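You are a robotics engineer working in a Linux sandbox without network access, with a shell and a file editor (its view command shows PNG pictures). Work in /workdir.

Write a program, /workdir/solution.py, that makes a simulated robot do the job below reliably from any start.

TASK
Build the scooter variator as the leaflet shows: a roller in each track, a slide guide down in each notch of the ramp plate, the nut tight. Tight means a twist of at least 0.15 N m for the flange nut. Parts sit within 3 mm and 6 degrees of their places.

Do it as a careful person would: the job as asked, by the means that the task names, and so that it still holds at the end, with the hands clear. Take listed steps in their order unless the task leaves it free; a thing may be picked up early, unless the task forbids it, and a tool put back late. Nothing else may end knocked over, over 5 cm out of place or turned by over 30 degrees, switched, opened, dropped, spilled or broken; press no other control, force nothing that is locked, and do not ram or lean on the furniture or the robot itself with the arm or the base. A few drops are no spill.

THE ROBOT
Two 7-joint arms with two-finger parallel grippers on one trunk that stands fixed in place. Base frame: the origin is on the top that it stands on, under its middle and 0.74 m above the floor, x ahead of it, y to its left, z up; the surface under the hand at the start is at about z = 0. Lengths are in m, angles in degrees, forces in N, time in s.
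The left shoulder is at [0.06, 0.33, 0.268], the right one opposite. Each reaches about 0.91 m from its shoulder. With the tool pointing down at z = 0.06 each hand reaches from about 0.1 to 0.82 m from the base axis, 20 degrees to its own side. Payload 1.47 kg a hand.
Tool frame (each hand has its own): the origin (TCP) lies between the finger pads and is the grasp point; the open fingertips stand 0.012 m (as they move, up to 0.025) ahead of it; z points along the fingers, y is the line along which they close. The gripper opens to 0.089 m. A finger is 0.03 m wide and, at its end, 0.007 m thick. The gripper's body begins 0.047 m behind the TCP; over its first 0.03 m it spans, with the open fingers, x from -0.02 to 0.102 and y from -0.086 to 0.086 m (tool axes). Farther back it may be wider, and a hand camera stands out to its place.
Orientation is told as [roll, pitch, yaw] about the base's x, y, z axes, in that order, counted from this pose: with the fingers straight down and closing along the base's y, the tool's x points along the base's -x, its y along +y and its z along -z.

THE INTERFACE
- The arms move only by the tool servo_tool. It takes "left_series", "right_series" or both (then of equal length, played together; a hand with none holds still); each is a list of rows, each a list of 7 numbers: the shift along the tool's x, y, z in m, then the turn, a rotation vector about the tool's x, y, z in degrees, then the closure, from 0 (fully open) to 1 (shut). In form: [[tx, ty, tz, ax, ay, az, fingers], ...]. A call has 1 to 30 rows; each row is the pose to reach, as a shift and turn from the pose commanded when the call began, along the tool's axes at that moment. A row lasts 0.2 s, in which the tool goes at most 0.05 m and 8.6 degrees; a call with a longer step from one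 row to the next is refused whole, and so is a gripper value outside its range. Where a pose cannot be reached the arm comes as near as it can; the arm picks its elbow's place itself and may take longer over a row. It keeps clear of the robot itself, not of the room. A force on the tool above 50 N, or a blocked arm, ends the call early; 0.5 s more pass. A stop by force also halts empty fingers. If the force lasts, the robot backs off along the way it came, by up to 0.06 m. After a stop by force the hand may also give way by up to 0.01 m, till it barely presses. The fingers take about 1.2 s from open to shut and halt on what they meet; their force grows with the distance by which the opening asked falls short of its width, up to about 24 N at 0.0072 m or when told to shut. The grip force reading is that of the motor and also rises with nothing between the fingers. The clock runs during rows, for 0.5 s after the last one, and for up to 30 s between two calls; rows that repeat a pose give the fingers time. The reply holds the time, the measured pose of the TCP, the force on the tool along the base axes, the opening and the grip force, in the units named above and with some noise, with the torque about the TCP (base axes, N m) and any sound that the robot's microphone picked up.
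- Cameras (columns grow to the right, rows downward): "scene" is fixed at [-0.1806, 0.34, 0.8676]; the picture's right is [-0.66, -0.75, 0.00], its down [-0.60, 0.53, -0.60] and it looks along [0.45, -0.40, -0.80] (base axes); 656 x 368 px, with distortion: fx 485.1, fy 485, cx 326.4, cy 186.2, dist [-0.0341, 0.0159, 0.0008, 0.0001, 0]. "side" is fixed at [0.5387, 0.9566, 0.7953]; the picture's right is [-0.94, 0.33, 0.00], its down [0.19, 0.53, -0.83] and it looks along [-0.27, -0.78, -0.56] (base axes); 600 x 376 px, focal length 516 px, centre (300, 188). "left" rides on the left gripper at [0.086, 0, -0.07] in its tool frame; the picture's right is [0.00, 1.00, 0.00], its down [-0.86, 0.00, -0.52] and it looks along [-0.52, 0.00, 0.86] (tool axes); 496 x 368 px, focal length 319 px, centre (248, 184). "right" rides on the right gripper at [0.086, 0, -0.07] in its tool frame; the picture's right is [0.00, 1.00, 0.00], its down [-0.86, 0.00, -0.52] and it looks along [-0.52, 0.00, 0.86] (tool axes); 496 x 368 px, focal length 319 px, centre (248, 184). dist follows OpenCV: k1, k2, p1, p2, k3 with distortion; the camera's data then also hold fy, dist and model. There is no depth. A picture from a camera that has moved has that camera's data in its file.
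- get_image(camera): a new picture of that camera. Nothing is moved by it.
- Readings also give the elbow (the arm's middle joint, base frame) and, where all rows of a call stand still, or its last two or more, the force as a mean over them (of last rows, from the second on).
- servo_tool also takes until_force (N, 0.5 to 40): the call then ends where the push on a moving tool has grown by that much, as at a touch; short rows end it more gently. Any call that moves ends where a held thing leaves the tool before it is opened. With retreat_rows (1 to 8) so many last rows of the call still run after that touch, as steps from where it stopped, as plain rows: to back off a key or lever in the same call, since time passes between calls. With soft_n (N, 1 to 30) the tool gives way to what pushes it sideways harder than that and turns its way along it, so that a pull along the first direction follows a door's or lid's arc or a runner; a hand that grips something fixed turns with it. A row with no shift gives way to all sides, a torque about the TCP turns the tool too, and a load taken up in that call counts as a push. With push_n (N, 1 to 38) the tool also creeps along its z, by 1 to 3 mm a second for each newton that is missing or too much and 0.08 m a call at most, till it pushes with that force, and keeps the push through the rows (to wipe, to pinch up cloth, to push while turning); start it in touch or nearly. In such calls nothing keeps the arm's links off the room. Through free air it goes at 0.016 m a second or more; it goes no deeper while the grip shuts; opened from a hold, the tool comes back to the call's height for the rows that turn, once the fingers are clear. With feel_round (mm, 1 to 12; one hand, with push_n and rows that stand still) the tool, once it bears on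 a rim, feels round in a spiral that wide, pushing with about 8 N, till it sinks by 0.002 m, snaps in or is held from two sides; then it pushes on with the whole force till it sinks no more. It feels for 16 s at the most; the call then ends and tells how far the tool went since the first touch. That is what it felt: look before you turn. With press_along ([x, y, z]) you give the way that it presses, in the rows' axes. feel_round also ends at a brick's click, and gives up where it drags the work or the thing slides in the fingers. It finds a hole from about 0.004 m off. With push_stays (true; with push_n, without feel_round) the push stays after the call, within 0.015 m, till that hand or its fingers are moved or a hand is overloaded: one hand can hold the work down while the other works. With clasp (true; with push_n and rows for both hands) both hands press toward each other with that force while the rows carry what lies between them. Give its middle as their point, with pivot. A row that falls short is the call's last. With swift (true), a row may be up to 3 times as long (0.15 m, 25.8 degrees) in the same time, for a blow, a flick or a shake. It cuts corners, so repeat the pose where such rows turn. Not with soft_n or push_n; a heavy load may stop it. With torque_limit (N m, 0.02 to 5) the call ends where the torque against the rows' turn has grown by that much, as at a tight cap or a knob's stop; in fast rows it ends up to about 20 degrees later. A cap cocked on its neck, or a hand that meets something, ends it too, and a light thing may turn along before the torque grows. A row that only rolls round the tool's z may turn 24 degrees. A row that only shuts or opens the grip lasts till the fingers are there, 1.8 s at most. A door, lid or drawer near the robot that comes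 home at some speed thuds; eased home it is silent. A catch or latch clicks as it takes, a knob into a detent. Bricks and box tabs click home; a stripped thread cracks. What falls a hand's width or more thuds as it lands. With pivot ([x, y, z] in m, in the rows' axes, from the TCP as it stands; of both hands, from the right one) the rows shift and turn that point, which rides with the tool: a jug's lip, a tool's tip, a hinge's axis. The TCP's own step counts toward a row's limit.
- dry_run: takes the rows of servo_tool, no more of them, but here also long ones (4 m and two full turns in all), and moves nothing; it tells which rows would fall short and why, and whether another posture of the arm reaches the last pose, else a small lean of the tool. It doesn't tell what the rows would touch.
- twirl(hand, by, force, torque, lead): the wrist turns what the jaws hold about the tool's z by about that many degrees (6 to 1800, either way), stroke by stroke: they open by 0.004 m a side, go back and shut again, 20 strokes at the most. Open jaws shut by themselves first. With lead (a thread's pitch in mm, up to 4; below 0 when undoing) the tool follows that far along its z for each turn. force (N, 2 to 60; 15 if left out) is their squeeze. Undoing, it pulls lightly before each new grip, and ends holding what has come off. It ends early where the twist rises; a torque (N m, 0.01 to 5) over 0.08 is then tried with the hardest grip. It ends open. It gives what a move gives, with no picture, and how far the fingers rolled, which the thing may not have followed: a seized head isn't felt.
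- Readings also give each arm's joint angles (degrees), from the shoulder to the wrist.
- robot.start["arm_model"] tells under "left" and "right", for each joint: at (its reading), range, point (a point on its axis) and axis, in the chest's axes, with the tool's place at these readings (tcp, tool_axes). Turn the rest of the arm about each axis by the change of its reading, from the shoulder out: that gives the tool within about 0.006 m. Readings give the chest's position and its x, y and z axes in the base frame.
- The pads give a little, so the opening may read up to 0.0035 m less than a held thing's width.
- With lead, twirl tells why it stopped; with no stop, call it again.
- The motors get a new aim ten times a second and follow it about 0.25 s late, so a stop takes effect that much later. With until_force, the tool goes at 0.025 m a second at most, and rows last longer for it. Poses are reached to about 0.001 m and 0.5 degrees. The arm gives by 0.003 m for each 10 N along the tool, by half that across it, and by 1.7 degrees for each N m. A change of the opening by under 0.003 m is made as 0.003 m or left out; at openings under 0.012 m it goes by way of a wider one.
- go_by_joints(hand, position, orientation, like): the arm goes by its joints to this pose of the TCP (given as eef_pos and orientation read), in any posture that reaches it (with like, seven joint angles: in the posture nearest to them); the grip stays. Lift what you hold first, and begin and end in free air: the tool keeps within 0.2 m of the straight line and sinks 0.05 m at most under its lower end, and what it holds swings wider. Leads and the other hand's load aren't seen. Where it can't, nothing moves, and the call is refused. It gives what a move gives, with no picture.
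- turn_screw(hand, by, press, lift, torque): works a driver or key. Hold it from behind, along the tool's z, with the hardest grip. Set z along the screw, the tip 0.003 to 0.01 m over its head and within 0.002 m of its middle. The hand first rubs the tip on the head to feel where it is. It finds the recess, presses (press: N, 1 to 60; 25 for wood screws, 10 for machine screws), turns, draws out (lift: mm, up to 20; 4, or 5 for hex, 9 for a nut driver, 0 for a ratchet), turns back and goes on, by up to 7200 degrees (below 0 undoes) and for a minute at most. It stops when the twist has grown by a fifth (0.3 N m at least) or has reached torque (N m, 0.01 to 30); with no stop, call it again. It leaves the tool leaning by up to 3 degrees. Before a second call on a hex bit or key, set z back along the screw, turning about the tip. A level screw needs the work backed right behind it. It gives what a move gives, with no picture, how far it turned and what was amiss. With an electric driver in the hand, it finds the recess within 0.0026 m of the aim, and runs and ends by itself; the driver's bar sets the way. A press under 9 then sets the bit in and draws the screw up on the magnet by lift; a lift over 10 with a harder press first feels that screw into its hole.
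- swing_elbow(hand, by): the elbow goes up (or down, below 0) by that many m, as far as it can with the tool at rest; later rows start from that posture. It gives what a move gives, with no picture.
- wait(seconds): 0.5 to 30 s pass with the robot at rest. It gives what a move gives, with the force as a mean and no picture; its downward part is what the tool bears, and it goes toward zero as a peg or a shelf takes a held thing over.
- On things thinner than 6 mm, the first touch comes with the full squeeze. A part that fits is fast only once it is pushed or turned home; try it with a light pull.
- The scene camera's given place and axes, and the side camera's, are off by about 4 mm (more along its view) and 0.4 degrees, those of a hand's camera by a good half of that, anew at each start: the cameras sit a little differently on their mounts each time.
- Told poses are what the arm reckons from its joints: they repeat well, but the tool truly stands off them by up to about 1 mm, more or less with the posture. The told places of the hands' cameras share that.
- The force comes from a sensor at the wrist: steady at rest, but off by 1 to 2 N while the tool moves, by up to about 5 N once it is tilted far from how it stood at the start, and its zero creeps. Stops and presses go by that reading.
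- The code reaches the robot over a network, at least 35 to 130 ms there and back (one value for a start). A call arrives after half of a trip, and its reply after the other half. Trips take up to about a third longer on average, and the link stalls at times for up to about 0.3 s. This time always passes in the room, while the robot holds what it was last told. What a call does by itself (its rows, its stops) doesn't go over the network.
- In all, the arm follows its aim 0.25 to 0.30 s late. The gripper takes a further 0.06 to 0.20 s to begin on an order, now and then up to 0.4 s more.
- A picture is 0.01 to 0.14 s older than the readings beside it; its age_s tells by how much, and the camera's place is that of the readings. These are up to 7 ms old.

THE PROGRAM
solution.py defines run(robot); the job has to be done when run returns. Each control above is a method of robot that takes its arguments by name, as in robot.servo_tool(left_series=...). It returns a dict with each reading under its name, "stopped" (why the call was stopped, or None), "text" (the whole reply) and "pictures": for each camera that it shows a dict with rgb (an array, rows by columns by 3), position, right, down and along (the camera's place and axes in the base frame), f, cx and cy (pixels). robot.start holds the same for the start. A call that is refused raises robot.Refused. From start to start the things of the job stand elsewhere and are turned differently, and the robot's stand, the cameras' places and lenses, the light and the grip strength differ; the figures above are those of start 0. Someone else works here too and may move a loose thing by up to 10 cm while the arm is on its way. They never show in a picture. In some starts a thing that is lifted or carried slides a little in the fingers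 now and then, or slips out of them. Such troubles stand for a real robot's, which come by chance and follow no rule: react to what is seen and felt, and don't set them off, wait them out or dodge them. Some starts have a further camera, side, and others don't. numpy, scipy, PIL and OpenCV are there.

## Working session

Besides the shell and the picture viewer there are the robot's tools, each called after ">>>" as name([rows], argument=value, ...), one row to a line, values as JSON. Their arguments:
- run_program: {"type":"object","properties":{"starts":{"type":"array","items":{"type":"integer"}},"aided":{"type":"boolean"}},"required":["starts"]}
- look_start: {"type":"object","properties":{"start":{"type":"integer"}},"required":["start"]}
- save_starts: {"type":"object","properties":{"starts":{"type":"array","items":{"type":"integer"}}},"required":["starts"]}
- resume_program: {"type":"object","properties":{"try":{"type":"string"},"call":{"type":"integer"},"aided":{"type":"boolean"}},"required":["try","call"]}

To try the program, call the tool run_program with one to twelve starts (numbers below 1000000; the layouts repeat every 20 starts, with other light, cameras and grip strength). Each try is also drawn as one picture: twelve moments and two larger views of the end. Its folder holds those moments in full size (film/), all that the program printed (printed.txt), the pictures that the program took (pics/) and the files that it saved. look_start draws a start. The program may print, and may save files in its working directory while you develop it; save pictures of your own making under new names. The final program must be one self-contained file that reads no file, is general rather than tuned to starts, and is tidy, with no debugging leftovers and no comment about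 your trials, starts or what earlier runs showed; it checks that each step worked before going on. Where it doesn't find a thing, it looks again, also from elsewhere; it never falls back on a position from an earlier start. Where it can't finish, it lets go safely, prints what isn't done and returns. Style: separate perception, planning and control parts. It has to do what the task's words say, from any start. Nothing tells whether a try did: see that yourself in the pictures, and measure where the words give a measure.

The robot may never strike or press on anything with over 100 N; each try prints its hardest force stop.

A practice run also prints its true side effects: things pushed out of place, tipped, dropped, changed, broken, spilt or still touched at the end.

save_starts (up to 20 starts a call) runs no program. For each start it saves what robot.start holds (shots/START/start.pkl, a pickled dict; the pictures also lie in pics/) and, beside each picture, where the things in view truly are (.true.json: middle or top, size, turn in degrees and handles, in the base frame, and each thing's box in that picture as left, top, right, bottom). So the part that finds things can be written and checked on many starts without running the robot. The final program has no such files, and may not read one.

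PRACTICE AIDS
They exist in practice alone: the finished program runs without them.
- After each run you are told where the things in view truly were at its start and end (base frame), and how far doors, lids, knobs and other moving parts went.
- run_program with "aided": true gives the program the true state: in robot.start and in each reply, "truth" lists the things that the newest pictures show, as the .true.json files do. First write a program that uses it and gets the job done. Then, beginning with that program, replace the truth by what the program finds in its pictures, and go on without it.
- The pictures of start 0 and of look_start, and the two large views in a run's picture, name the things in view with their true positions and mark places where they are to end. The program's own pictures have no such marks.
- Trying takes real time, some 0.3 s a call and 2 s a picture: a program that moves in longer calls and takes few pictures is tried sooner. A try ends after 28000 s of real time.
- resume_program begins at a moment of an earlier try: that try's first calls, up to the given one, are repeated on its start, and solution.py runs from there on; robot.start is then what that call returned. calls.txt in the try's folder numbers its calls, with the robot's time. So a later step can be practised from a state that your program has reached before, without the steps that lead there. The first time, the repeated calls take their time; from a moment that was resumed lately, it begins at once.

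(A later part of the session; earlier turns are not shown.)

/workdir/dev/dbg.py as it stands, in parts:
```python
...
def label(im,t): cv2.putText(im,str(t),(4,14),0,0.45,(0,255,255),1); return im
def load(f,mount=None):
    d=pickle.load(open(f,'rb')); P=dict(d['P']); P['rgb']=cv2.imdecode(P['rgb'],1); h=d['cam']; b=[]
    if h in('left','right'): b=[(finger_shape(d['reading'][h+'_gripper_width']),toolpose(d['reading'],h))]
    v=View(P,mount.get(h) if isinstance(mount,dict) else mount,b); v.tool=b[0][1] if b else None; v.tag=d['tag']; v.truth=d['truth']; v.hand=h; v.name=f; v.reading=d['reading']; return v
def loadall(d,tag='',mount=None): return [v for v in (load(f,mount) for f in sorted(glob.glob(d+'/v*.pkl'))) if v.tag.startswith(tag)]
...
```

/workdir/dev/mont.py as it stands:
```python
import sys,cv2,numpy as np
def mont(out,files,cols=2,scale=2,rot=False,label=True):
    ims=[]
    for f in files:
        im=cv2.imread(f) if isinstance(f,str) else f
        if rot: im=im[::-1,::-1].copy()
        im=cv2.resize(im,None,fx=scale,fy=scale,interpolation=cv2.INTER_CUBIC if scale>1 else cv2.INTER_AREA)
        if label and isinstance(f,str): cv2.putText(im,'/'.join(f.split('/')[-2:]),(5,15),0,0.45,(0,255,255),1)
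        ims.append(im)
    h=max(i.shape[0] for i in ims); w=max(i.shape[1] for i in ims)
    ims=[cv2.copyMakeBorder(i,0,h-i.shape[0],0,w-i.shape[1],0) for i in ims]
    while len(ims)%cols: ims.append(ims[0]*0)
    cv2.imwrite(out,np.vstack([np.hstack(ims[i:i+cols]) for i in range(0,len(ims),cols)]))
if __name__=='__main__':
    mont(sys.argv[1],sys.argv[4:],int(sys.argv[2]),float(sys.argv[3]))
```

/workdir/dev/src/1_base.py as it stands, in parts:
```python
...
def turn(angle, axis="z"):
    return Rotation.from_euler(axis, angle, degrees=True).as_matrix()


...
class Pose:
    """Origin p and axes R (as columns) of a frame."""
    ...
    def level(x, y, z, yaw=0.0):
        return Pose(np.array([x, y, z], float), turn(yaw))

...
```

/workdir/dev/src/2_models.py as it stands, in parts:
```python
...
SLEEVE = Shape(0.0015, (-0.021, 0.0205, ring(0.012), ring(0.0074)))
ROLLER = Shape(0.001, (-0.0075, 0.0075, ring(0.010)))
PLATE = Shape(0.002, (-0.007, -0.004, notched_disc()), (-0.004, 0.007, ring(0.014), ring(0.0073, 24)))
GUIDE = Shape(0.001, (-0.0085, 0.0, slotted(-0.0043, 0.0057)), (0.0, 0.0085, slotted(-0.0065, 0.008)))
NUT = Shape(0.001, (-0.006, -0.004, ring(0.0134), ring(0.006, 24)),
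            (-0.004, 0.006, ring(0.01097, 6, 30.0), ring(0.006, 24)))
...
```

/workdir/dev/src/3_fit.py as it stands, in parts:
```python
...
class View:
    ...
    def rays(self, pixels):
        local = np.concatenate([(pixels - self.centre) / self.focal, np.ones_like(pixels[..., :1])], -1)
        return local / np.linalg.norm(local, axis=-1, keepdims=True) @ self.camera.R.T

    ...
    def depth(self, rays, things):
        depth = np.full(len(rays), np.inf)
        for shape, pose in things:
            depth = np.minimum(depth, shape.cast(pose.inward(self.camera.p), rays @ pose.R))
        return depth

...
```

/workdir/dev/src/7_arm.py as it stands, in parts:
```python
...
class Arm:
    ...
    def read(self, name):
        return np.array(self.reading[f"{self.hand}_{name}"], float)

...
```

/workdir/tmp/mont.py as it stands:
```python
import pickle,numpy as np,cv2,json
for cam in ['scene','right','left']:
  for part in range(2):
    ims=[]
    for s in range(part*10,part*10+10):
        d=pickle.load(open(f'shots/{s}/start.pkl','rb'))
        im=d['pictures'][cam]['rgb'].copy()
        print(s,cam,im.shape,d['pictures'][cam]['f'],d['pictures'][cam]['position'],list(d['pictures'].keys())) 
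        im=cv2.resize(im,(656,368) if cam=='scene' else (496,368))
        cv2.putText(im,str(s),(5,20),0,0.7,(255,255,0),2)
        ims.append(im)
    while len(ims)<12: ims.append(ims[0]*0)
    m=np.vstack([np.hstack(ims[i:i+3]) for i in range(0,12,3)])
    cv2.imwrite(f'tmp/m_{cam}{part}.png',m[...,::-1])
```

>>> run_program(starts=[2,3,5,6,7,8,9,10,11], aided=true)

```text
start 2: the program ran to its end; ended at 126 s after 81 calls; force stops 0; side effects: none; picture: runs/013_start2/film.png
truly, at the start (base frame, m): steel sleeve middle [0.263, -0.267, 0.021], turned 122.0 degrees; roller weight middle [0.29, 0.147, 0.016], turned 13.0 degrees; roller weight middle [0.3, 0.104, 0.016], turned 13.0 degrees; roller weight middle [0.31, 0.061, 0.016], turned 13.0 degrees; roller weight middle [0.345, 0.16, 0.016], turned -167.0 degrees; roller weight middle [0.356, 0.118, 0.016], turned -167.0 degrees; roller weight middle [0.366, 0.075, 0.016], turned -167.0 degrees; ramp plate middle [0.386, -0.311, 0.007], turned 150.0 degrees; slide guide middle [0.421, -0.099, 0.009], turned 69.0 degrees; slide guide middle [0.15, -0.147, 0.009], turned 17.0 degrees; slide guide middle [0.212, -0.002, 0.009], turned 85.0 degrees; flange nut middle [0.416, -0.158, 0.006], turned -32.0 degrees; leaflet middle [0.571, -0.115, 0.133], turned -90.0 degrees; roller board middle [0.328, 0.111, 0.004], turned -77.0 degrees
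truly, at the end (base frame, m): steel sleeve middle [0.263, -0.267, 0.021], turned 122.0 degrees; roller weight middle [0.29, 0.147, 0.016], turned 13.0 degrees; roller weight middle [0.3, 0.104, 0.016], turned 13.0 degrees; roller weight middle [0.31, 0.061, 0.016], turned 13.0 degrees; roller weight middle [0.345, 0.16, 0.016], turned -167.0 degrees; roller weight middle [0.356, 0.118, 0.016], turned -167.0 degrees; roller weight middle [0.366, 0.075, 0.016], turned -167.0 degrees; ramp plate middle [0.386, -0.311, 0.007], turned 150.0 degrees; slide guide middle [0.421, -0.099, 0.009], turned 69.0 degrees; slide guide middle [0.15, -0.147, 0.009], turned 17.0 degrees; slide guide middle [0.212, -0.002, 0.009], turned 85.0 degrees; flange nut middle [0.416, -0.158, 0.006], turned -32.0 degrees; roller board middle [0.328, 0.111, 0.004], turned -77.0 degrees; leaflet middle [0.571, -0.115, 0.133], turned -90.0 degrees
pulley [ 0.31  -0.112  0.008]

start 3: the program ran to its end; ended at 161 s after 116 calls; force stops 0; side effects: none; picture: runs/013_start3/film.png
truly, at the start (base frame, m): steel sleeve middle [0.152, -0.155, 0.021], turned 11.0 degrees; roller weight middle [0.244, 0.23, 0.016], turned -34.0 degrees; roller weight middle [0.219, 0.194, 0.016], turned -34.0 degrees; roller weight middle [0.195, 0.157, 0.016], turned -34.0 degrees; roller weight middle [0.292, 0.198, 0.016], turned 146.0 degrees; roller weight middle [0.267, 0.162, 0.016], turned 146.0 degrees; roller weight middle [0.242, 0.125, 0.016], turned 146.0 degrees; ramp plate middle [0.346, -0.206, 0.007], turned 19.0 degrees; slide guide middle [0.167, -0.018, 0.009], turned -5.0 degrees; slide guide middle [0.457, -0.004, 0.009], turned -46.0 degrees; slide guide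 middle [0.267, 0.031, 0.009], turned 114.0 degrees; flange nut middle [0.218, -0.006, 0.006], turned 101.0 degrees; leaflet middle [0.608, -0.107, 0.133], turned -96.0 degrees; roller board middle [0.243, 0.178, 0.004], turned -124.0 degrees
truly, at the end (base frame, m): steel sleeve middle [0.152, -0.155, 0.021], turned 11.0 degrees; roller weight middle [0.244, 0.23, 0.016], turned -34.0 degrees; roller weight middle [0.219, 0.194, 0.016], turned -34.0 degrees; roller weight middle [0.195, 0.157, 0.016], turned -34.0 degrees; roller weight middle [0.292, 0.198, 0.016], turned 146.0 degrees; roller weight middle [0.267, 0.162, 0.016], turned 146.0 degrees; roller weight middle [0.242, 0.125, 0.016], turned 146.0 degrees; ramp plate middle [0.346, -0.206, 0.007], turned 19.0 degrees; slide guide middle [0.167, -0.018, 0.009], turned -5.0 degrees; slide guide middle [0.457, -0.004, 0.009], turned -46.0 degrees; slide guide middle [0.267, 0.031, 0.009], turned 114.0 degrees; flange nut middle [0.218, -0.006, 0.006], turned 101.0 degrees; new brake pad middle [0.395, 0.556, 0.031], turned -90.0 degrees; pad pin middle [0.275, 0.596, 0.016], turned -88.0 degrees; pad stand middle [0.395, 0.58, 0.01], turned -90.0 degrees; roller board middle [0.243, 0.178, 0.004], turned -124.0 degrees
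pulley [ 0.354 -0.008  0.008]

start 5: the program ran to its end; ended at 138 s after 99 calls; force stops 0; side effects: none; picture: runs/013_start5/film.png
truly, at the start (base frame, m): steel sleeve middle [0.385, -0.2, 0.021], turned 53.0 degrees; roller weight middle [0.182, 0.182, 0.016], turned -13.0 degrees; roller weight middle [0.172, 0.139, 0.016], turned -13.0 degrees; roller weight middle [0.162, 0.096, 0.016], turned -13.0 degrees; roller weight middle [0.238, 0.169, 0.016], turned 167.0 degrees; roller weight middle [0.228, 0.126, 0.016], turned 167.0 degrees; roller weight middle [0.218, 0.083, 0.016], turned 167.0 degrees; ramp plate middle [0.255, -0.226, 0.007], turned 113.0 degrees; slide guide middle [0.501, 0.062, 0.009], turned 45.0 degrees; slide guide middle [0.402, 0.107, 0.009], turned 148.0 degrees; slide guide middle [0.492, 0.25, 0.009], turned 158.0 degrees; flange nut middle [0.157, -0.054, 0.006], turned 164.0 degrees; roller board middle [0.2, 0.132, 0.004], turned -103.0 degrees; leaflet middle [0.624, -0.01, 0.133], turned -90.0 degrees
truly, at the end (base frame, m): steel sleeve middle [0.385, -0.2, 0.021], turned 53.0 degrees; roller weight middle [0.182, 0.182, 0.016], turned -13.0 degrees; roller weight middle [0.172, 0.139, 0.016], turned -13.0 degrees; roller weight middle [0.162, 0.096, 0.016], turned -13.0 degrees; roller weight middle [0.238, 0.169, 0.016], turned 167.0 degrees; roller weight middle [0.228, 0.126, 0.016], turned 167.0 degrees; roller weight middle [0.218, 0.083, 0.016], turned 167.0 degrees; ramp plate middle [0.255, -0.226, 0.007], turned 113.0 degrees; slide guide middle [0.501, 0.062, 0.009], turned 45.0 degrees; slide guide middle [0.402, 0.107, 0.009], turned 148.0 degrees; slide guide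 middle [0.492, 0.25, 0.009], turned 158.0 degrees; flange nut middle [0.157, -0.054, 0.006], turned 164.0 degrees; roller board middle [0.2, 0.132, 0.004], turned -103.0 degrees; leaflet middle [0.623, 0.67, 0.133], turned -90.0 degrees
pulley [ 0.354 -0.012  0.008]

start 6: the program ran to its end; ended at 134 s after 98 calls; force stops 0; side effects: none; picture: runs/013_start6/film.png
truly, at the start (base frame, m): steel sleeve middle [0.129, -0.1, 0.021], turned 58.0 degrees; roller weight middle [0.38, 0.272, 0.016], turned 10.0 degrees; roller weight middle [0.388, 0.229, 0.016], turned 10.0 degrees; roller weight middle [0.395, 0.185, 0.016], turned 10.0 degrees; roller weight middle [0.437, 0.282, 0.016], turned -170.0 degrees; roller weight middle [0.444, 0.238, 0.016], turned -170.0 degrees; roller weight middle [0.451, 0.195, 0.016], turned -170.0 degrees; ramp plate middle [0.319, -0.213, 0.007], turned -164.0 degrees; slide guide middle [0.378, 0.124, 0.009], turned -118.0 degrees; slide guide middle [0.269, 0.325, 0.009], turned 130.0 degrees; slide guide middle [0.158, 0.068, 0.009], turned -126.0 degrees; flange nut middle [0.27, -0.085, 0.006], turned -78.0 degrees; leaflet middle [0.601, 0.0, 0.133], turned -88.0 degrees; roller board middle [0.416, 0.234, 0.004], turned -80.0 degrees; new brake pad middle [0.395, 0.606, 0.031], turned -90.0 degrees; pad stand middle [0.395, 0.63, 0.01], turned -90.0 degrees
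truly, at the end (base frame, m): steel sleeve middle [0.129, -0.1, 0.021], turned 58.0 degrees; roller weight middle [0.38, 0.272, 0.016], turned 10.0 degrees; roller weight middle [0.388, 0.229, 0.016], turned 10.0 degrees; roller weight middle [0.395, 0.185, 0.016], turned 10.0 degrees; roller weight middle [0.437, 0.282, 0.016], turned -170.0 degrees; roller weight middle [0.444, 0.238, 0.016], turned -170.0 degrees; roller weight middle [0.451, 0.195, 0.016], turned -170.0 degrees; ramp plate middle [0.319, -0.213, 0.007], turned -164.0 degrees; slide guide middle [0.378, 0.124, 0.009], turned -118.0 degrees; slide guide middle [0.269, 0.325, 0.009], turned 130.0 degrees; slide guide middle [0.158, 0.068, 0.009], turned -126.0 degrees; flange nut middle [0.27, -0.085, 0.006], turned -78.0 degrees; roller board middle [0.416, 0.234, 0.004], turned -80.0 degrees
pulley [0.35  0.036 0.008]

start 7: the program ran to its end; ended at 123 s after 82 calls; force stops 0; side effects: none; picture: runs/013_start7/film.png
truly, at the start (base frame, m): steel sleeve middle [0.32, -0.102, 0.021], turned 63.0 degrees; roller weight middle [0.198, 0.219, 0.016], turned 27.0 degrees; roller weight middle [0.218, 0.18, 0.016], turned 27.0 degrees; roller weight middle [0.238, 0.141, 0.016], turned 27.0 degrees; roller weight middle [0.249, 0.245, 0.016], turned -153.0 degrees; roller weight middle [0.269, 0.206, 0.016], turned -153.0 degrees; roller weight middle [0.289, 0.167, 0.016], turned -153.0 degrees; ramp plate middle [0.388, -0.255, 0.007], turned -58.0 degrees; slide guide middle [0.347, 0.383, 0.009], turned 15.0 degrees; slide guide middle [0.483, 0.119, 0.009], turned 158.0 degrees; slide guide middle [0.473, -0.044, 0.009], turned -165.0 degrees; flange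 nut middle [0.135, -0.033, 0.006], turned -34.0 degrees; roller board middle [0.243, 0.193, 0.004], turned -63.0 degrees; leaflet middle [0.619, -0.063, 0.133], turned -93.0 degrees; new brake pad middle [0.395, 0.556, 0.031], turned -90.0 degrees; pad stand middle [0.395, 0.58, 0.01], turned -90.0 degrees
truly, at the end (base frame, m): steel sleeve middle [0.32, -0.102, 0.021], turned 63.0 degrees; roller weight middle [0.198, 0.219, 0.016], turned 27.0 degrees; roller weight middle [0.218, 0.18, 0.016], turned 27.0 degrees; roller weight middle [0.238, 0.141, 0.016], turned 27.0 degrees; roller weight middle [0.249, 0.245, 0.016], turned -153.0 degrees; roller weight middle [0.269, 0.206, 0.016], turned -153.0 degrees; roller weight middle [0.289, 0.167, 0.016], turned -153.0 degrees; ramp plate middle [0.388, -0.255, 0.007], turned -58.0 degrees; slide guide middle [0.347, 0.383, 0.009], turned 15.0 degrees; slide guide middle [0.483, 0.119, 0.009], turned 158.0 degrees; slide guide middle [0.473, -0.044, 0.009], turned -165.0 degrees; flange nut middle [0.135, -0.033, 0.006], turned -34.0 degrees; new brake pad middle [0.395, 0.556, 0.031], turned -90.0 degrees; pad pin middle [0.275, 0.596, 0.016], turned -88.0 degrees; pad stand middle [0.395, 0.58, 0.01], turned -90.0 degrees; roller board middle [0.243, 0.193, 0.004], turned -63.0 degrees
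pulley [ 0.35  -0.016  0.008]

start 8: the program ran to its end; ended at 117 s after 81 calls; force stops 0; side effects: none; picture: runs/013_start8/film.png
truly, at the start (base frame, m): steel sleeve middle [0.202, 0.006, 0.021], turned -79.0 degrees; roller weight middle [0.296, 0.105, 0.016], turned 11.0 degrees; roller weight middle [0.305, 0.062, 0.016], turned 11.0 degrees; roller weight middle [0.313, 0.019, 0.016], turned 11.0 degrees; roller weight middle [0.352, 0.116, 0.016], turned -169.0 degrees; roller weight middle [0.361, 0.073, 0.016], turned -169.0 degrees; roller weight middle [0.37, 0.03, 0.016], turned -169.0 degrees; ramp plate middle [0.238, -0.262, 0.007], turned -121.0 degrees; slide guide middle [0.186, 0.109, 0.009], turned 145.0 degrees; slide guide middle [0.477, -0.078, 0.009], turned 96.0 degrees; slide guide middle [0.445, 0.082, 0.009], turned -130.0 degrees; flange nut middle [0.24, -0.066, 0.006], turned -52.0 degrees; roller board middle [0.333, 0.068, 0.004], turned -79.0 degrees; leaflet middle [0.627, -0.098, 0.133], turned -89.0 degrees
truly, at the end (base frame, m): steel sleeve middle [0.202, 0.006, 0.021], turned -79.0 degrees; roller weight middle [0.296, 0.105, 0.016], turned 11.0 degrees; roller weight middle [0.305, 0.062, 0.016], turned 11.0 degrees; roller weight middle [0.313, 0.019, 0.016], turned 11.0 degrees; roller weight middle [0.352, 0.116, 0.016], turned -169.0 degrees; roller weight middle [0.361, 0.073, 0.016], turned -169.0 degrees; roller weight middle [0.37, 0.03, 0.016], turned -169.0 degrees; ramp plate middle [0.238, -0.262, 0.007], turned -121.0 degrees; slide guide middle [0.186, 0.109, 0.009], turned 145.0 degrees; slide guide middle [0.477, -0.078, 0.009], turned 96.0 degrees; slide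 guide middle [0.445, 0.082, 0.009], turned -130.0 degrees; flange nut middle [0.24, -0.066, 0.006], turned -52.0 degrees; new brake pad middle [0.395, 0.456, 0.031], turned -90.0 degrees; pad pin middle [0.275, 0.496, 0.016], turned -88.0 degrees; new brake pad middle [0.395, 0.504, 0.031], turned 90.0 degrees; pad stand middle [0.395, 0.48, 0.01], turned -90.0 degrees
pulley [ 0.35  -0.108  0.008]

start 9: the program ran to its end; ended at 123 s after 84 calls; force stops 0; side effects: none; picture: runs/013_start9/film.png
truly, at the start (base frame, m): steel sleeve middle [0.233, 0.063, 0.021], turned -5.0 degrees; roller weight middle [0.35, 0.103, 0.016], turned -9.0 degrees; roller weight middle [0.343, 0.06, 0.016], turned -9.0 degrees; roller weight middle [0.336, 0.016, 0.016], turned -9.0 degrees; roller weight middle [0.407, 0.094, 0.016], turned 171.0 degrees; roller weight middle [0.399, 0.05, 0.016], turned 171.0 degrees; roller weight middle [0.392, 0.007, 0.016], turned 171.0 degrees; ramp plate middle [0.247, -0.275, 0.007], turned -158.0 degrees; slide guide middle [0.483, -0.021, 0.009], turned -76.0 degrees; slide guide middle [0.214, -0.02, 0.009], turned -119.0 degrees; slide guide middle [0.456, 0.084, 0.009], turned -45.0 degrees; flange nut middle [0.486, -0.15, 0.006], turned -16.0 degrees; leaflet middle [0.627, -0.132, 0.133], turned -90.0 degrees; roller board middle [0.371, 0.055, 0.004], turned -99.0 degrees; new brake pad middle [0.395, 0.456, 0.031], turned -90.0 degrees
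truly, at the end (base frame, m): steel sleeve middle [0.233, 0.063, 0.021], turned -5.0 degrees; roller weight middle [0.35, 0.103, 0.016], turned -9.0 degrees; roller weight middle [0.343, 0.06, 0.016], turned -9.0 degrees; roller weight middle [0.336, 0.016, 0.016], turned -9.0 degrees; roller weight middle [0.407, 0.094, 0.016], turned 171.0 degrees; roller weight middle [0.399, 0.05, 0.016], turned 171.0 degrees; roller weight middle [0.392, 0.007, 0.016], turned 171.0 degrees; ramp plate middle [0.247, -0.275, 0.007], turned -158.0 degrees; slide guide middle [0.483, -0.021, 0.009], turned -76.0 degrees; slide guide middle [0.214, -0.02, 0.009], turned -119.0 degrees; slide guide middle [0.456, 0.084, 0.009], turned -45.0 degrees; flange nut middle [0.486, -0.15, 0.006], turned -16.0 degrees; leaflet middle [0.623, 0.57, 0.133], turned -90.0 degrees; roller board middle [0.371, 0.055, 0.004], turned -99.0 degrees; leaflet middle [0.627, -0.132, 0.133], turned -90.0 degrees
pulley [ 0.354 -0.108  0.008]

start 10: the program ran to its end; ended at 125 s after 83 calls; force stops 0; side effects: none; picture: runs/013_start10/film.png
truly, at the start (base frame, m): steel sleeve middle [0.155, -0.057, 0.021], turned 48.0 degrees; roller weight middle [0.288, 0.15, 0.016], turned 30.0 degrees; roller weight middle [0.311, 0.113, 0.016], turned 30.0 degrees; roller weight middle [0.333, 0.075, 0.016], turned 30.0 degrees; roller weight middle [0.338, 0.179, 0.016], turned -150.0 degrees; roller weight middle [0.36, 0.142, 0.016], turned -150.0 degrees; roller weight middle [0.382, 0.104, 0.016], turned -150.0 degrees; ramp plate middle [0.39, -0.336, 0.007], turned -74.0 degrees; slide guide middle [0.497, -0.149, 0.009], turned -68.0 degrees; slide guide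 middle [0.496, -0.046, 0.009], turned 175.0 degrees; slide guide middle [0.369, 0.002, 0.009], turned -104.0 degrees; flange nut middle [0.286, -0.257, 0.006], turned 16.0 degrees; leaflet middle [0.628, -0.081, 0.133], turned -90.0 degrees; roller board middle [0.335, 0.127, 0.004], turned -60.0 degrees
truly, at the end (base frame, m): steel sleeve middle [0.155, -0.057, 0.021], turned 48.0 degrees; roller weight middle [0.288, 0.15, 0.016], turned 30.0 degrees; roller weight middle [0.311, 0.113, 0.016], turned 30.0 degrees; roller weight middle [0.333, 0.075, 0.016], turned 30.0 degrees; roller weight middle [0.338, 0.179, 0.016], turned -150.0 degrees; roller weight middle [0.36, 0.142, 0.016], turned -150.0 degrees; roller weight middle [0.382, 0.104, 0.016], turned -150.0 degrees; ramp plate middle [0.362, -0.248, 0.007], turned -74.0 degrees; slide guide middle [0.497, -0.149, 0.009], turned -68.0 degrees; slide guide middle [0.496, -0.046, 0.009], turned 175.0 degrees; slide guide middle [0.369, 0.002, 0.009], turned -104.0 degrees; flange nut middle [0.286, -0.257, 0.006], turned 16.0 degrees; new brake pad middle [0.395, 0.456, 0.031], turned -90.0 degrees; pad pin middle [0.275, 0.496, 0.016], turned -88.0 degrees; new brake pad middle [0.395, 0.504, 0.031], turned 90.0 degrees; pad stand middle [0.395, 0.48, 0.01], turned -90.0 degrees
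pulley [ 0.354 -0.108  0.008]

start 11: the program ran to its end; ended at 118 s after 82 calls; force stops 0; side effects: none; picture: runs/013_start11/film.png
truly, at the start (base frame, m): steel sleeve middle [0.467, -0.15, 0.021], turned -88.0 degrees; roller weight middle [0.312, 0.201, 0.016], turned 18.0 degrees; roller weight middle [0.326, 0.159, 0.016], turned 18.0 degrees; roller weight middle [0.339, 0.117, 0.016], turned 18.0 degrees; roller weight middle [0.367, 0.218, 0.016], turned -162.0 degrees; roller weight middle [0.38, 0.176, 0.016], turned -162.0 degrees; roller weight middle [0.394, 0.134, 0.016], turned -162.0 degrees; ramp plate middle [0.344, -0.287, 0.007], turned 97.0 degrees; slide guide middle [0.485, 0.182, 0.009], turned -129.0 degrees; slide guide middle [0.188, 0.081, 0.009], turned 88.0 degrees; slide guide middle [0.26, 0.253, 0.009], turned 105.0 degrees; flange nut middle [0.222, -0.085, 0.006], turned 138.0 degrees; leaflet middle [0.624, -0.01, 0.133], turned -90.0 degrees; roller board middle [0.353, 0.167, 0.004], turned -72.0 degrees
truly, at the end (base frame, m): steel sleeve middle [0.467, -0.15, 0.021], turned -88.0 degrees; roller weight middle [0.312, 0.201, 0.016], turned 18.0 degrees; roller weight middle [0.326, 0.159, 0.016], turned 18.0 degrees; roller weight middle [0.339, 0.117, 0.016], turned 18.0 degrees; roller weight middle [0.367, 0.218, 0.016], turned -162.0 degrees; roller weight middle [0.38, 0.176, 0.016], turned -162.0 degrees; roller weight middle [0.394, 0.134, 0.016], turned -162.0 degrees; ramp plate middle [0.344, -0.287, 0.007], turned 97.0 degrees; slide guide middle [0.485, 0.182, 0.009], turned -129.0 degrees; slide guide middle [0.188, 0.081, 0.009], turned 88.0 degrees; slide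 guide middle [0.311, 0.279, 0.009], turned 114.0 degrees; flange nut middle [0.222, -0.085, 0.006], turned 138.0 degrees; roller board middle [0.353, 0.167, 0.004], turned -72.0 degrees; leaflet middle [0.624, 0.67, 0.133], turned -90.0 degrees
pulley [ 0.354 -0.012  0.008]
```

>>> run_program(starts=[13,16,18,19], aided=true)

```text
start 13: the program ran to its end; ended at 145 s after 100 calls; force stops 0; side effects: none; picture: runs/014_start13/film.png
truly, at the start (base frame, m): steel sleeve middle [0.381, 0.208, 0.021], turned -67.0 degrees; roller weight middle [0.245, 0.334, 0.016], turned -6.0 degrees; roller weight middle [0.241, 0.291, 0.016], turned -6.0 degrees; roller weight middle [0.236, 0.247, 0.016], turned -6.0 degrees; roller weight middle [0.302, 0.329, 0.016], turned 174.0 degrees; roller weight middle [0.298, 0.285, 0.016], turned 174.0 degrees; roller weight middle [0.293, 0.241, 0.016], turned 174.0 degrees; ramp plate middle [0.167, -0.001, 0.007], turned 32.0 degrees; slide guide middle [0.561, 0.368, 0.009], turned 132.0 degrees; slide guide middle [0.198, 0.128, 0.009], turned 21.0 degrees; slide guide middle [0.341, 0.381, 0.009], turned 25.0 degrees; flange nut middle [0.345, -0.176, 0.006], turned 30.0 degrees; leaflet middle [0.569, 0.055, 0.133], turned -87.0 degrees; new brake pad middle [0.345, 0.656, 0.031], turned -90.0 degrees; roller board middle [0.269, 0.288, 0.004], turned -96.0 degrees; pad stand middle [0.345, 0.68, 0.01], turned -90.0 degrees
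truly, at the end (base frame, m): steel sleeve middle [0.381, 0.208, 0.021], turned -67.0 degrees; roller weight middle [0.245, 0.334, 0.016], turned -6.0 degrees; roller weight middle [0.241, 0.291, 0.016], turned -6.0 degrees; roller weight middle [0.236, 0.247, 0.016], turned -6.0 degrees; roller weight middle [0.302, 0.329, 0.016], turned 174.0 degrees; roller weight middle [0.298, 0.285, 0.016], turned 174.0 degrees; roller weight middle [0.293, 0.241, 0.016], turned 174.0 degrees; ramp plate middle [0.167, -0.001, 0.007], turned 32.0 degrees; slide guide middle [0.561, 0.368, 0.009], turned 132.0 degrees; slide guide middle [0.198, 0.128, 0.009], turned 21.0 degrees; slide guide middle [0.341, 0.381, 0.009], turned 25.0 degrees; flange nut middle [0.345, -0.176, 0.006], turned 30.0 degrees; roller board middle [0.269, 0.288, 0.004], turned -96.0 degrees; leaflet middle [0.569, 0.055, 0.133], turned -87.0 degrees
pulley [0.306 0.08  0.008]

start 16: the program ran to its end; ended at 95 s after 66 calls; force stops 0; side effects: none; picture: runs/014_start16/film.png
truly, at the start (base frame, m): steel sleeve middle [0.194, 0.146, 0.021], turned 73.0 degrees; roller weight middle [0.321, 0.258, 0.016], turned -8.0 degrees; roller weight middle [0.315, 0.214, 0.016], turned -8.0 degrees; roller weight middle [0.308, 0.171, 0.016], turned -8.0 degrees; roller weight middle [0.378, 0.249, 0.016], turned 172.0 degrees; roller weight middle [0.371, 0.206, 0.016], turned 172.0 degrees; roller weight middle [0.365, 0.162, 0.016], turned 172.0 degrees; ramp plate middle [0.371, -0.301, 0.007], turned -130.0 degrees; slide guide middle [0.355, -0.193, 0.009], turned -101.0 degrees; slide guide middle [0.475, 0.202, 0.009], turned 101.0 degrees; flange nut middle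 [0.259, -0.137, 0.006], turned 79.0 degrees; leaflet middle [0.611, 0.082, 0.133], turned -87.0 degrees; new brake pad middle [0.395, 0.556, 0.031], turned -90.0 degrees; pad stand middle [0.395, 0.58, 0.01], turned -90.0 degrees; new brake pad middle [0.395, 0.604, 0.031], turned 90.0 degrees; leaflet middle [0.624, 0.67, 0.133], turned -90.0 degrees
truly, at the end (base frame, m): steel sleeve middle [0.194, 0.146, 0.021], turned 73.0 degrees; roller weight middle [0.321, 0.258, 0.016], turned -8.0 degrees; roller weight middle [0.315, 0.214, 0.016], turned -8.0 degrees; roller weight middle [0.308, 0.171, 0.016], turned -8.0 degrees; roller weight middle [0.378, 0.249, 0.016], turned 172.0 degrees; roller weight middle [0.371, 0.206, 0.016], turned 172.0 degrees; roller weight middle [0.365, 0.162, 0.016], turned 172.0 degrees; ramp plate middle [0.371, -0.301, 0.007], turned -130.0 degrees; slide guide middle [0.355, -0.193, 0.009], turned -101.0 degrees; slide guide middle [0.475, 0.202, 0.009], turned 101.0 degrees; slide guide middle [0.209, -0.085, 0.009], turned 152.0 degrees; flange nut middle [0.259, -0.137, 0.006], turned 79.0 degrees; new brake pad middle [0.395, 0.556, 0.031], turned -90.0 degrees; roller board middle [0.343, 0.21, 0.004], turned -98.0 degrees; pad pin middle [0.275, 0.596, 0.016], turned -88.0 degrees; pad stand middle [0.395, 0.58, 0.01], turned -90.0 degrees
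pulley [ 0.354 -0.012  0.008]

start 18: the program ran to its end; ended at 114 s after 87 calls; force stops 0; side effects: none; picture: runs/014_start18/film.png
truly, at the start (base frame, m): steel sleeve middle [0.361, 0.22, 0.021], turned -35.0 degrees; roller weight middle [0.165, 0.269, 0.016], turned 14.0 degrees; roller weight middle [0.176, 0.226, 0.016], turned 14.0 degrees; roller weight middle [0.186, 0.183, 0.016], turned 14.0 degrees; roller weight middle [0.221, 0.282, 0.016], turned -166.0 degrees; roller weight middle [0.231, 0.24, 0.016], turned -166.0 degrees; roller weight middle [0.242, 0.197, 0.016], turned -166.0 degrees; ramp plate middle [0.38, -0.127, 0.007], turned -106.0 degrees; slide guide middle [0.509, 0.401, 0.009], turned 10.0 degrees; slide guide middle [0.488, 0.353, 0.009], turned -174.0 degrees; slide guide middle [0.425, 0.342, 0.009], turned 119.0 degrees; flange nut middle [0.285, -0.072, 0.006], turned 88.0 degrees; leaflet middle [0.609, 0.086, 0.133], turned -92.0 degrees; new brake pad middle [0.395, 0.656, 0.031], turned -90.0 degrees; new brake pad middle [0.395, 0.704, 0.031], turned 90.0 degrees; pad stand middle [0.395, 0.68, 0.01], turned -90.0 degrees
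truly, at the end (base frame, m): steel sleeve middle [0.361, 0.22, 0.021], turned -35.0 degrees; roller weight middle [0.165, 0.269, 0.016], turned 14.0 degrees; roller weight middle [0.176, 0.226, 0.016], turned 14.0 degrees; roller weight middle [0.186, 0.183, 0.016], turned 14.0 degrees; roller weight middle [0.221, 0.282, 0.016], turned -166.0 degrees; roller weight middle [0.231, 0.24, 0.016], turned -166.0 degrees; roller weight middle [0.242, 0.197, 0.016], turned -166.0 degrees; ramp plate middle [0.38, -0.127, 0.007], turned -106.0 degrees; slide guide middle [0.509, 0.401, 0.009], turned 10.0 degrees; slide guide middle [0.488, 0.353, 0.009], turned -174.0 degrees; slide guide middle [0.425, 0.342, 0.009], turned 119.0 degrees; flange nut middle [0.285, -0.072, 0.006], turned 88.0 degrees; roller board middle [0.203, 0.233, 0.004], turned -76.0 degrees; leaflet middle [0.609, 0.086, 0.133], turned -92.0 degrees
pulley [0.354 0.088 0.008]
roller weight the left arm cannot go on: it found no way there; nothing moved

start 19: the program ran to its end; ended at 160 s after 106 calls; force stops 0; side effects: none; picture: runs/014_start19/film.png
truly, at the start (base frame, m): steel sleeve middle [0.107, -0.089, 0.021], turned -12.0 degrees; roller weight middle [0.169, 0.139, 0.016], turned -18.0 degrees; roller weight middle [0.155, 0.097, 0.016], turned -18.0 degrees; roller weight middle [0.141, 0.055, 0.016], turned -18.0 degrees; roller weight middle [0.223, 0.121, 0.016], turned 162.0 degrees; roller weight middle [0.209, 0.079, 0.016], turned 162.0 degrees; roller weight middle [0.196, 0.037, 0.016], turned 162.0 degrees; ramp plate middle [0.243, -0.41, 0.007], turned 133.0 degrees; slide guide middle [0.346, -0.285, 0.009], turned 34.0 degrees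; slide guide middle [0.442, 0.152, 0.009], turned 2.0 degrees; slide guide middle [0.33, 0.073, 0.009], turned -29.0 degrees; flange nut middle [0.299, 0.022, 0.006], turned 90.0 degrees; leaflet middle [0.523, -0.146, 0.133], turned -99.0 degrees; roller board middle [0.182, 0.088, 0.004], turned -108.0 degrees; new brake pad middle [0.345, 0.456, 0.031], turned -90.0 degrees
truly, at the end (base frame, m): steel sleeve middle [0.107, -0.089, 0.021], turned -12.0 degrees; roller weight middle [0.169, 0.139, 0.016], turned -18.0 degrees; roller weight middle [0.155, 0.097, 0.016], turned -18.0 degrees; roller weight middle [0.141, 0.055, 0.016], turned -18.0 degrees; roller weight middle [0.223, 0.121, 0.016], turned 162.0 degrees; roller weight middle [0.209, 0.079, 0.016], turned 162.0 degrees; roller weight middle [0.196, 0.037, 0.016], turned 162.0 degrees; ramp plate middle [0.315, -0.435, 0.007], turned 134.0 degrees; slide guide middle [0.346, -0.285, 0.009], turned 34.0 degrees; slide guide middle [0.442, 0.152, 0.009], turned 2.0 degrees; slide guide middle [0.33, 0.073, 0.009], turned -29.0 degrees; flange nut middle [0.299, 0.022, 0.006], turned 90.0 degrees; leaflet middle [0.523, -0.146, 0.133], turned -99.0 degrees; roller board middle [0.182, 0.088, 0.004], turned -108.0 degrees
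pulley [ 0.306 -0.112  0.008]
```

```bash
cd /workdir && python3 - <<'E'
exec(open('dev/dbg.py').read())
ims=[]
for d in sorted(glob.glob('runs/01[234]_*')):
    v=load(d+'/v004.pkl'); ims.append(label(np.ascontiguousarray(v.rgb[...,::-1]),d[5:]))
mont('tmp/a.png',ims,4,0.8)
E
```

```text
(no output)
```

View /workdir/tmp/a.png

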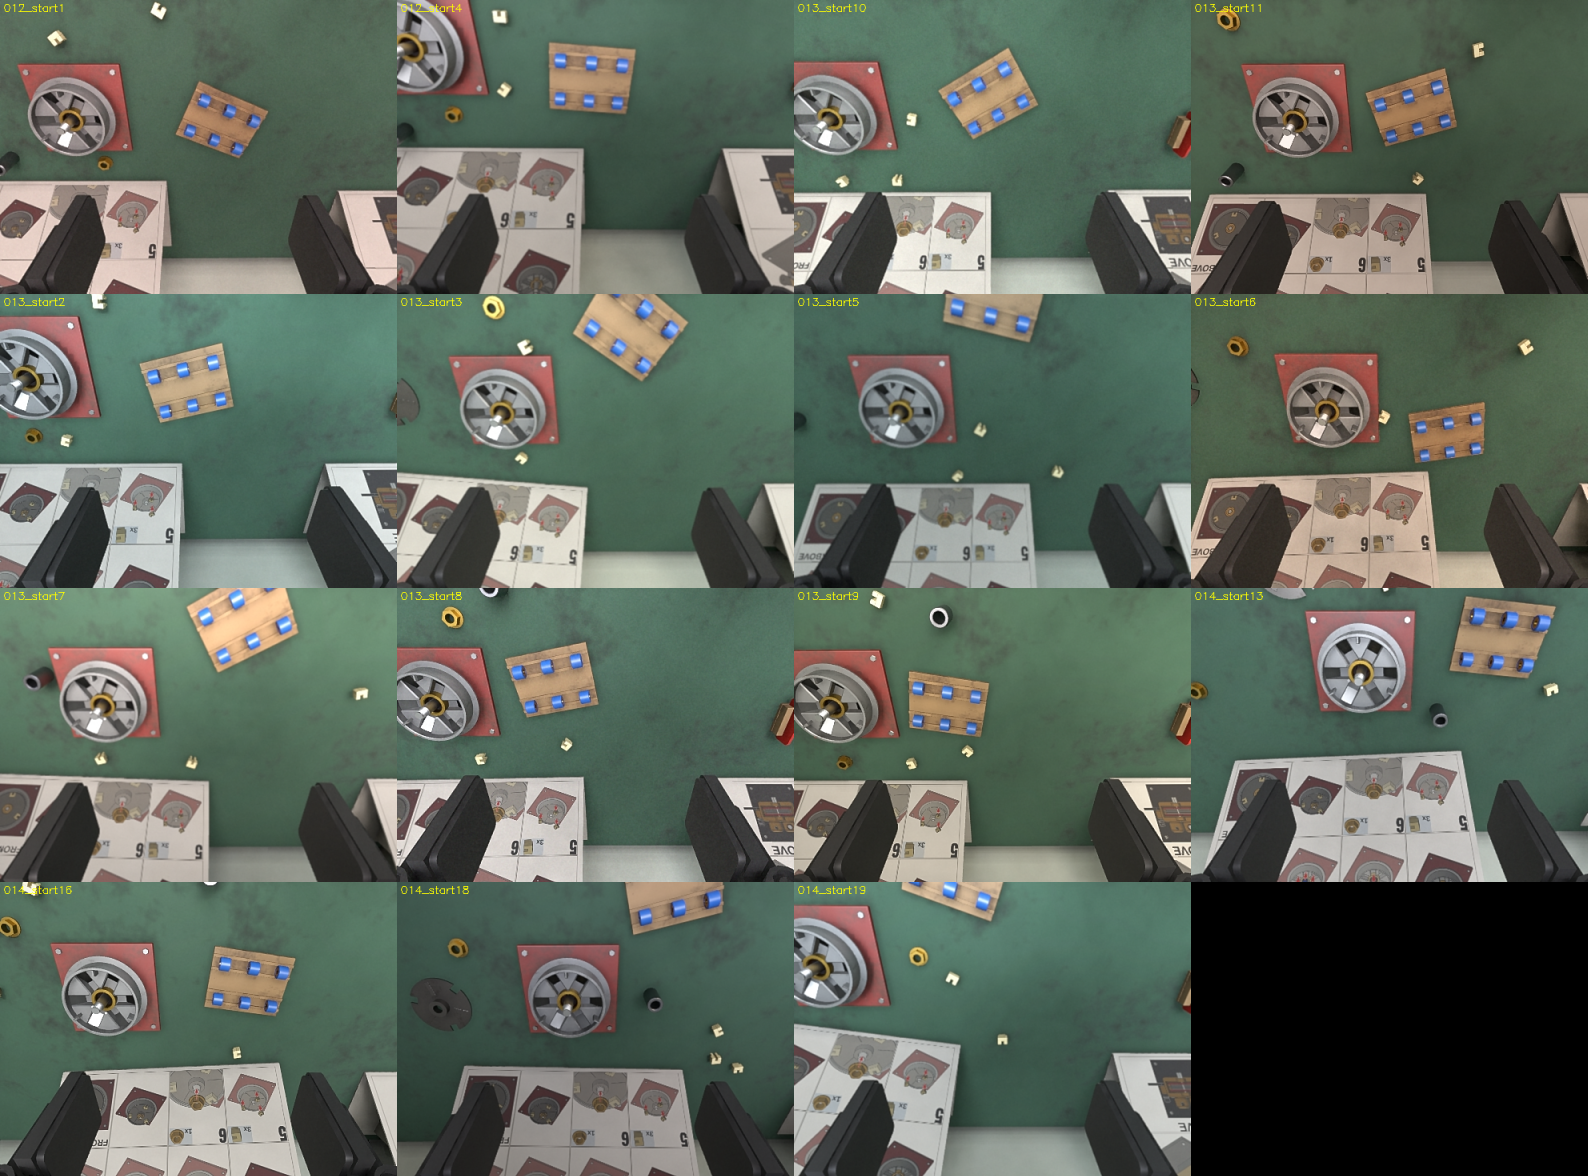

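```bash
cd /workdir && cat >> dev/dbg.py <<'E'
KIND={'steel sleeve':'sleeve','roller weight':'roller','ramp plate':'plate','slide guide':'guide','flange nut':'nut'}
SH={'sleeve':SLEEVE,'roller':ROLLER,'plate':PLATE,'guide':GUIDE,'nut':NUT}
def truepose(t):
    k=KIND[t['name']]; p=Pose.level(*t['centre'],t['yaw'])
    if k=='roller' and t['tilt']>45: p=Pose(p.p,p.R@turn(90,'x'))
    return p
def truths(V):
    T={}
    for v in V:
        for t in v.truth or []:
            if t['name'] in KIND: T[(t['name'],tuple(t['centre']))]=(KIND[t['name']],truepose(t))
    return list(T.values())
RUNS=sorted(glob.glob('/workdir/runs/01[234]_*'))
E
cat > tmp/t.py <<'E'
exec(open('dev/dbg.py').read())
import matplotlib; matplotlib.use('Agg'); import matplotlib.pyplot as plt
E
python3 tmp/t.py; python3 - <<'E'
import os; os.chdir('/workdir')
exec(open('dev/dbg.py').read())
rng=np.random.default_rng(0)
S={k:[] for k in list(SH)+['table']}; tabs=[]
for d in RUNS:
    V=loadall(d); V=[v for v in V if v.hand!='scene' and v.tag!='calib']
    for v in V:
        im=cv2.GaussianBlur(v.rgb.astype(np.float32),None,0.8)+4; L=np.log(im)
        F=np.dstack([L[...,0]-L[...,1],L[...,2]-L[...,1],L[...,1]])
        g=(F[...,0]<-0.12)&(F[...,1]<0.03)&(F[...,2]>3.7)
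        if g.mean()<0.05: continue
        t=np.median(F[g],0); tabs.append(np.r_[t,g.mean()])
        px=np.stack(np.meshgrid(np.arange(496),np.arange(368)),-1).reshape(-1,2).astype(float)[::1]
        sel=rng.choice(len(px),12000,replace=False); rays=v.rays(px[sel]); free=np.isinf(v.depth(rays,v.blocks))
        for k,p in truths([v]):
            hit=np.isfinite(v.depth(rays,[(SH[k],p)]))&free
            f=(F.reshape(-1,3)[sel][hit]-t); S[k].append(f[:40])
        S['table'].append((F[g]-t)[rng.choice(g.sum(),200)])
tabs=np.array(tabs); print(np.percentile(tabs,[0,5,50,95,100],axis=0))
ims=[]
for k,f in S.items():
    f=np.vstack(f); row=[]
    for i,j,r in ((0,1,((-0.5,1.5),(-2,1.5))),(0,2,((-0.5,1.5),(-2,1.5)))):
        H=np.histogram2d(f[:,j],f[:,i],(175,100),(r[1],r[0]))[0][::-1]; im=cv2.resize((255*np.log1p(H)/np.log1p(H.max())).astype(np.uint8),None,fx=2.4,fy=2.4,interpolation=0); im=cv2.cvtColor(im,8)
        for x in (0,0.5,1): im[:,int((x+0.5)*120)]=(0,0,255 if x==0 else 110)
        for y in (-1.5,-1,-0.5,0,0.5,1): im[int((1.5-y)*120)]=(0,0,255 if y==0 else 110)
        row.append(label(im,k+(' b vs a' if j==1 else ' l vs a')))
    ims.append(np.vstack(row))
cv2.imwrite('tmp/a.png',np.hstack(ims))
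E
```

```text
[[-0.3648 -0.2506  4.2043  0.3361]
 [-0.3495 -0.2246  4.3753  0.4627]
 [-0.2921 -0.1485  4.608   0.6668]
 [-0.198  -0.1209  4.8021  0.8426]
 [-0.168  -0.1075  4.9304  0.9044]]Traceback (most recent call last):
  File "/workdir/tmp/t.py", line 2, in <module>
    import matplotlib; matplotlib.use('Agg'); import matplotlib.pyplot as plt
    ^^^^^^^^^^^^^^^^^
ModuleNotFoundError: No module named 'matplotlib'
```

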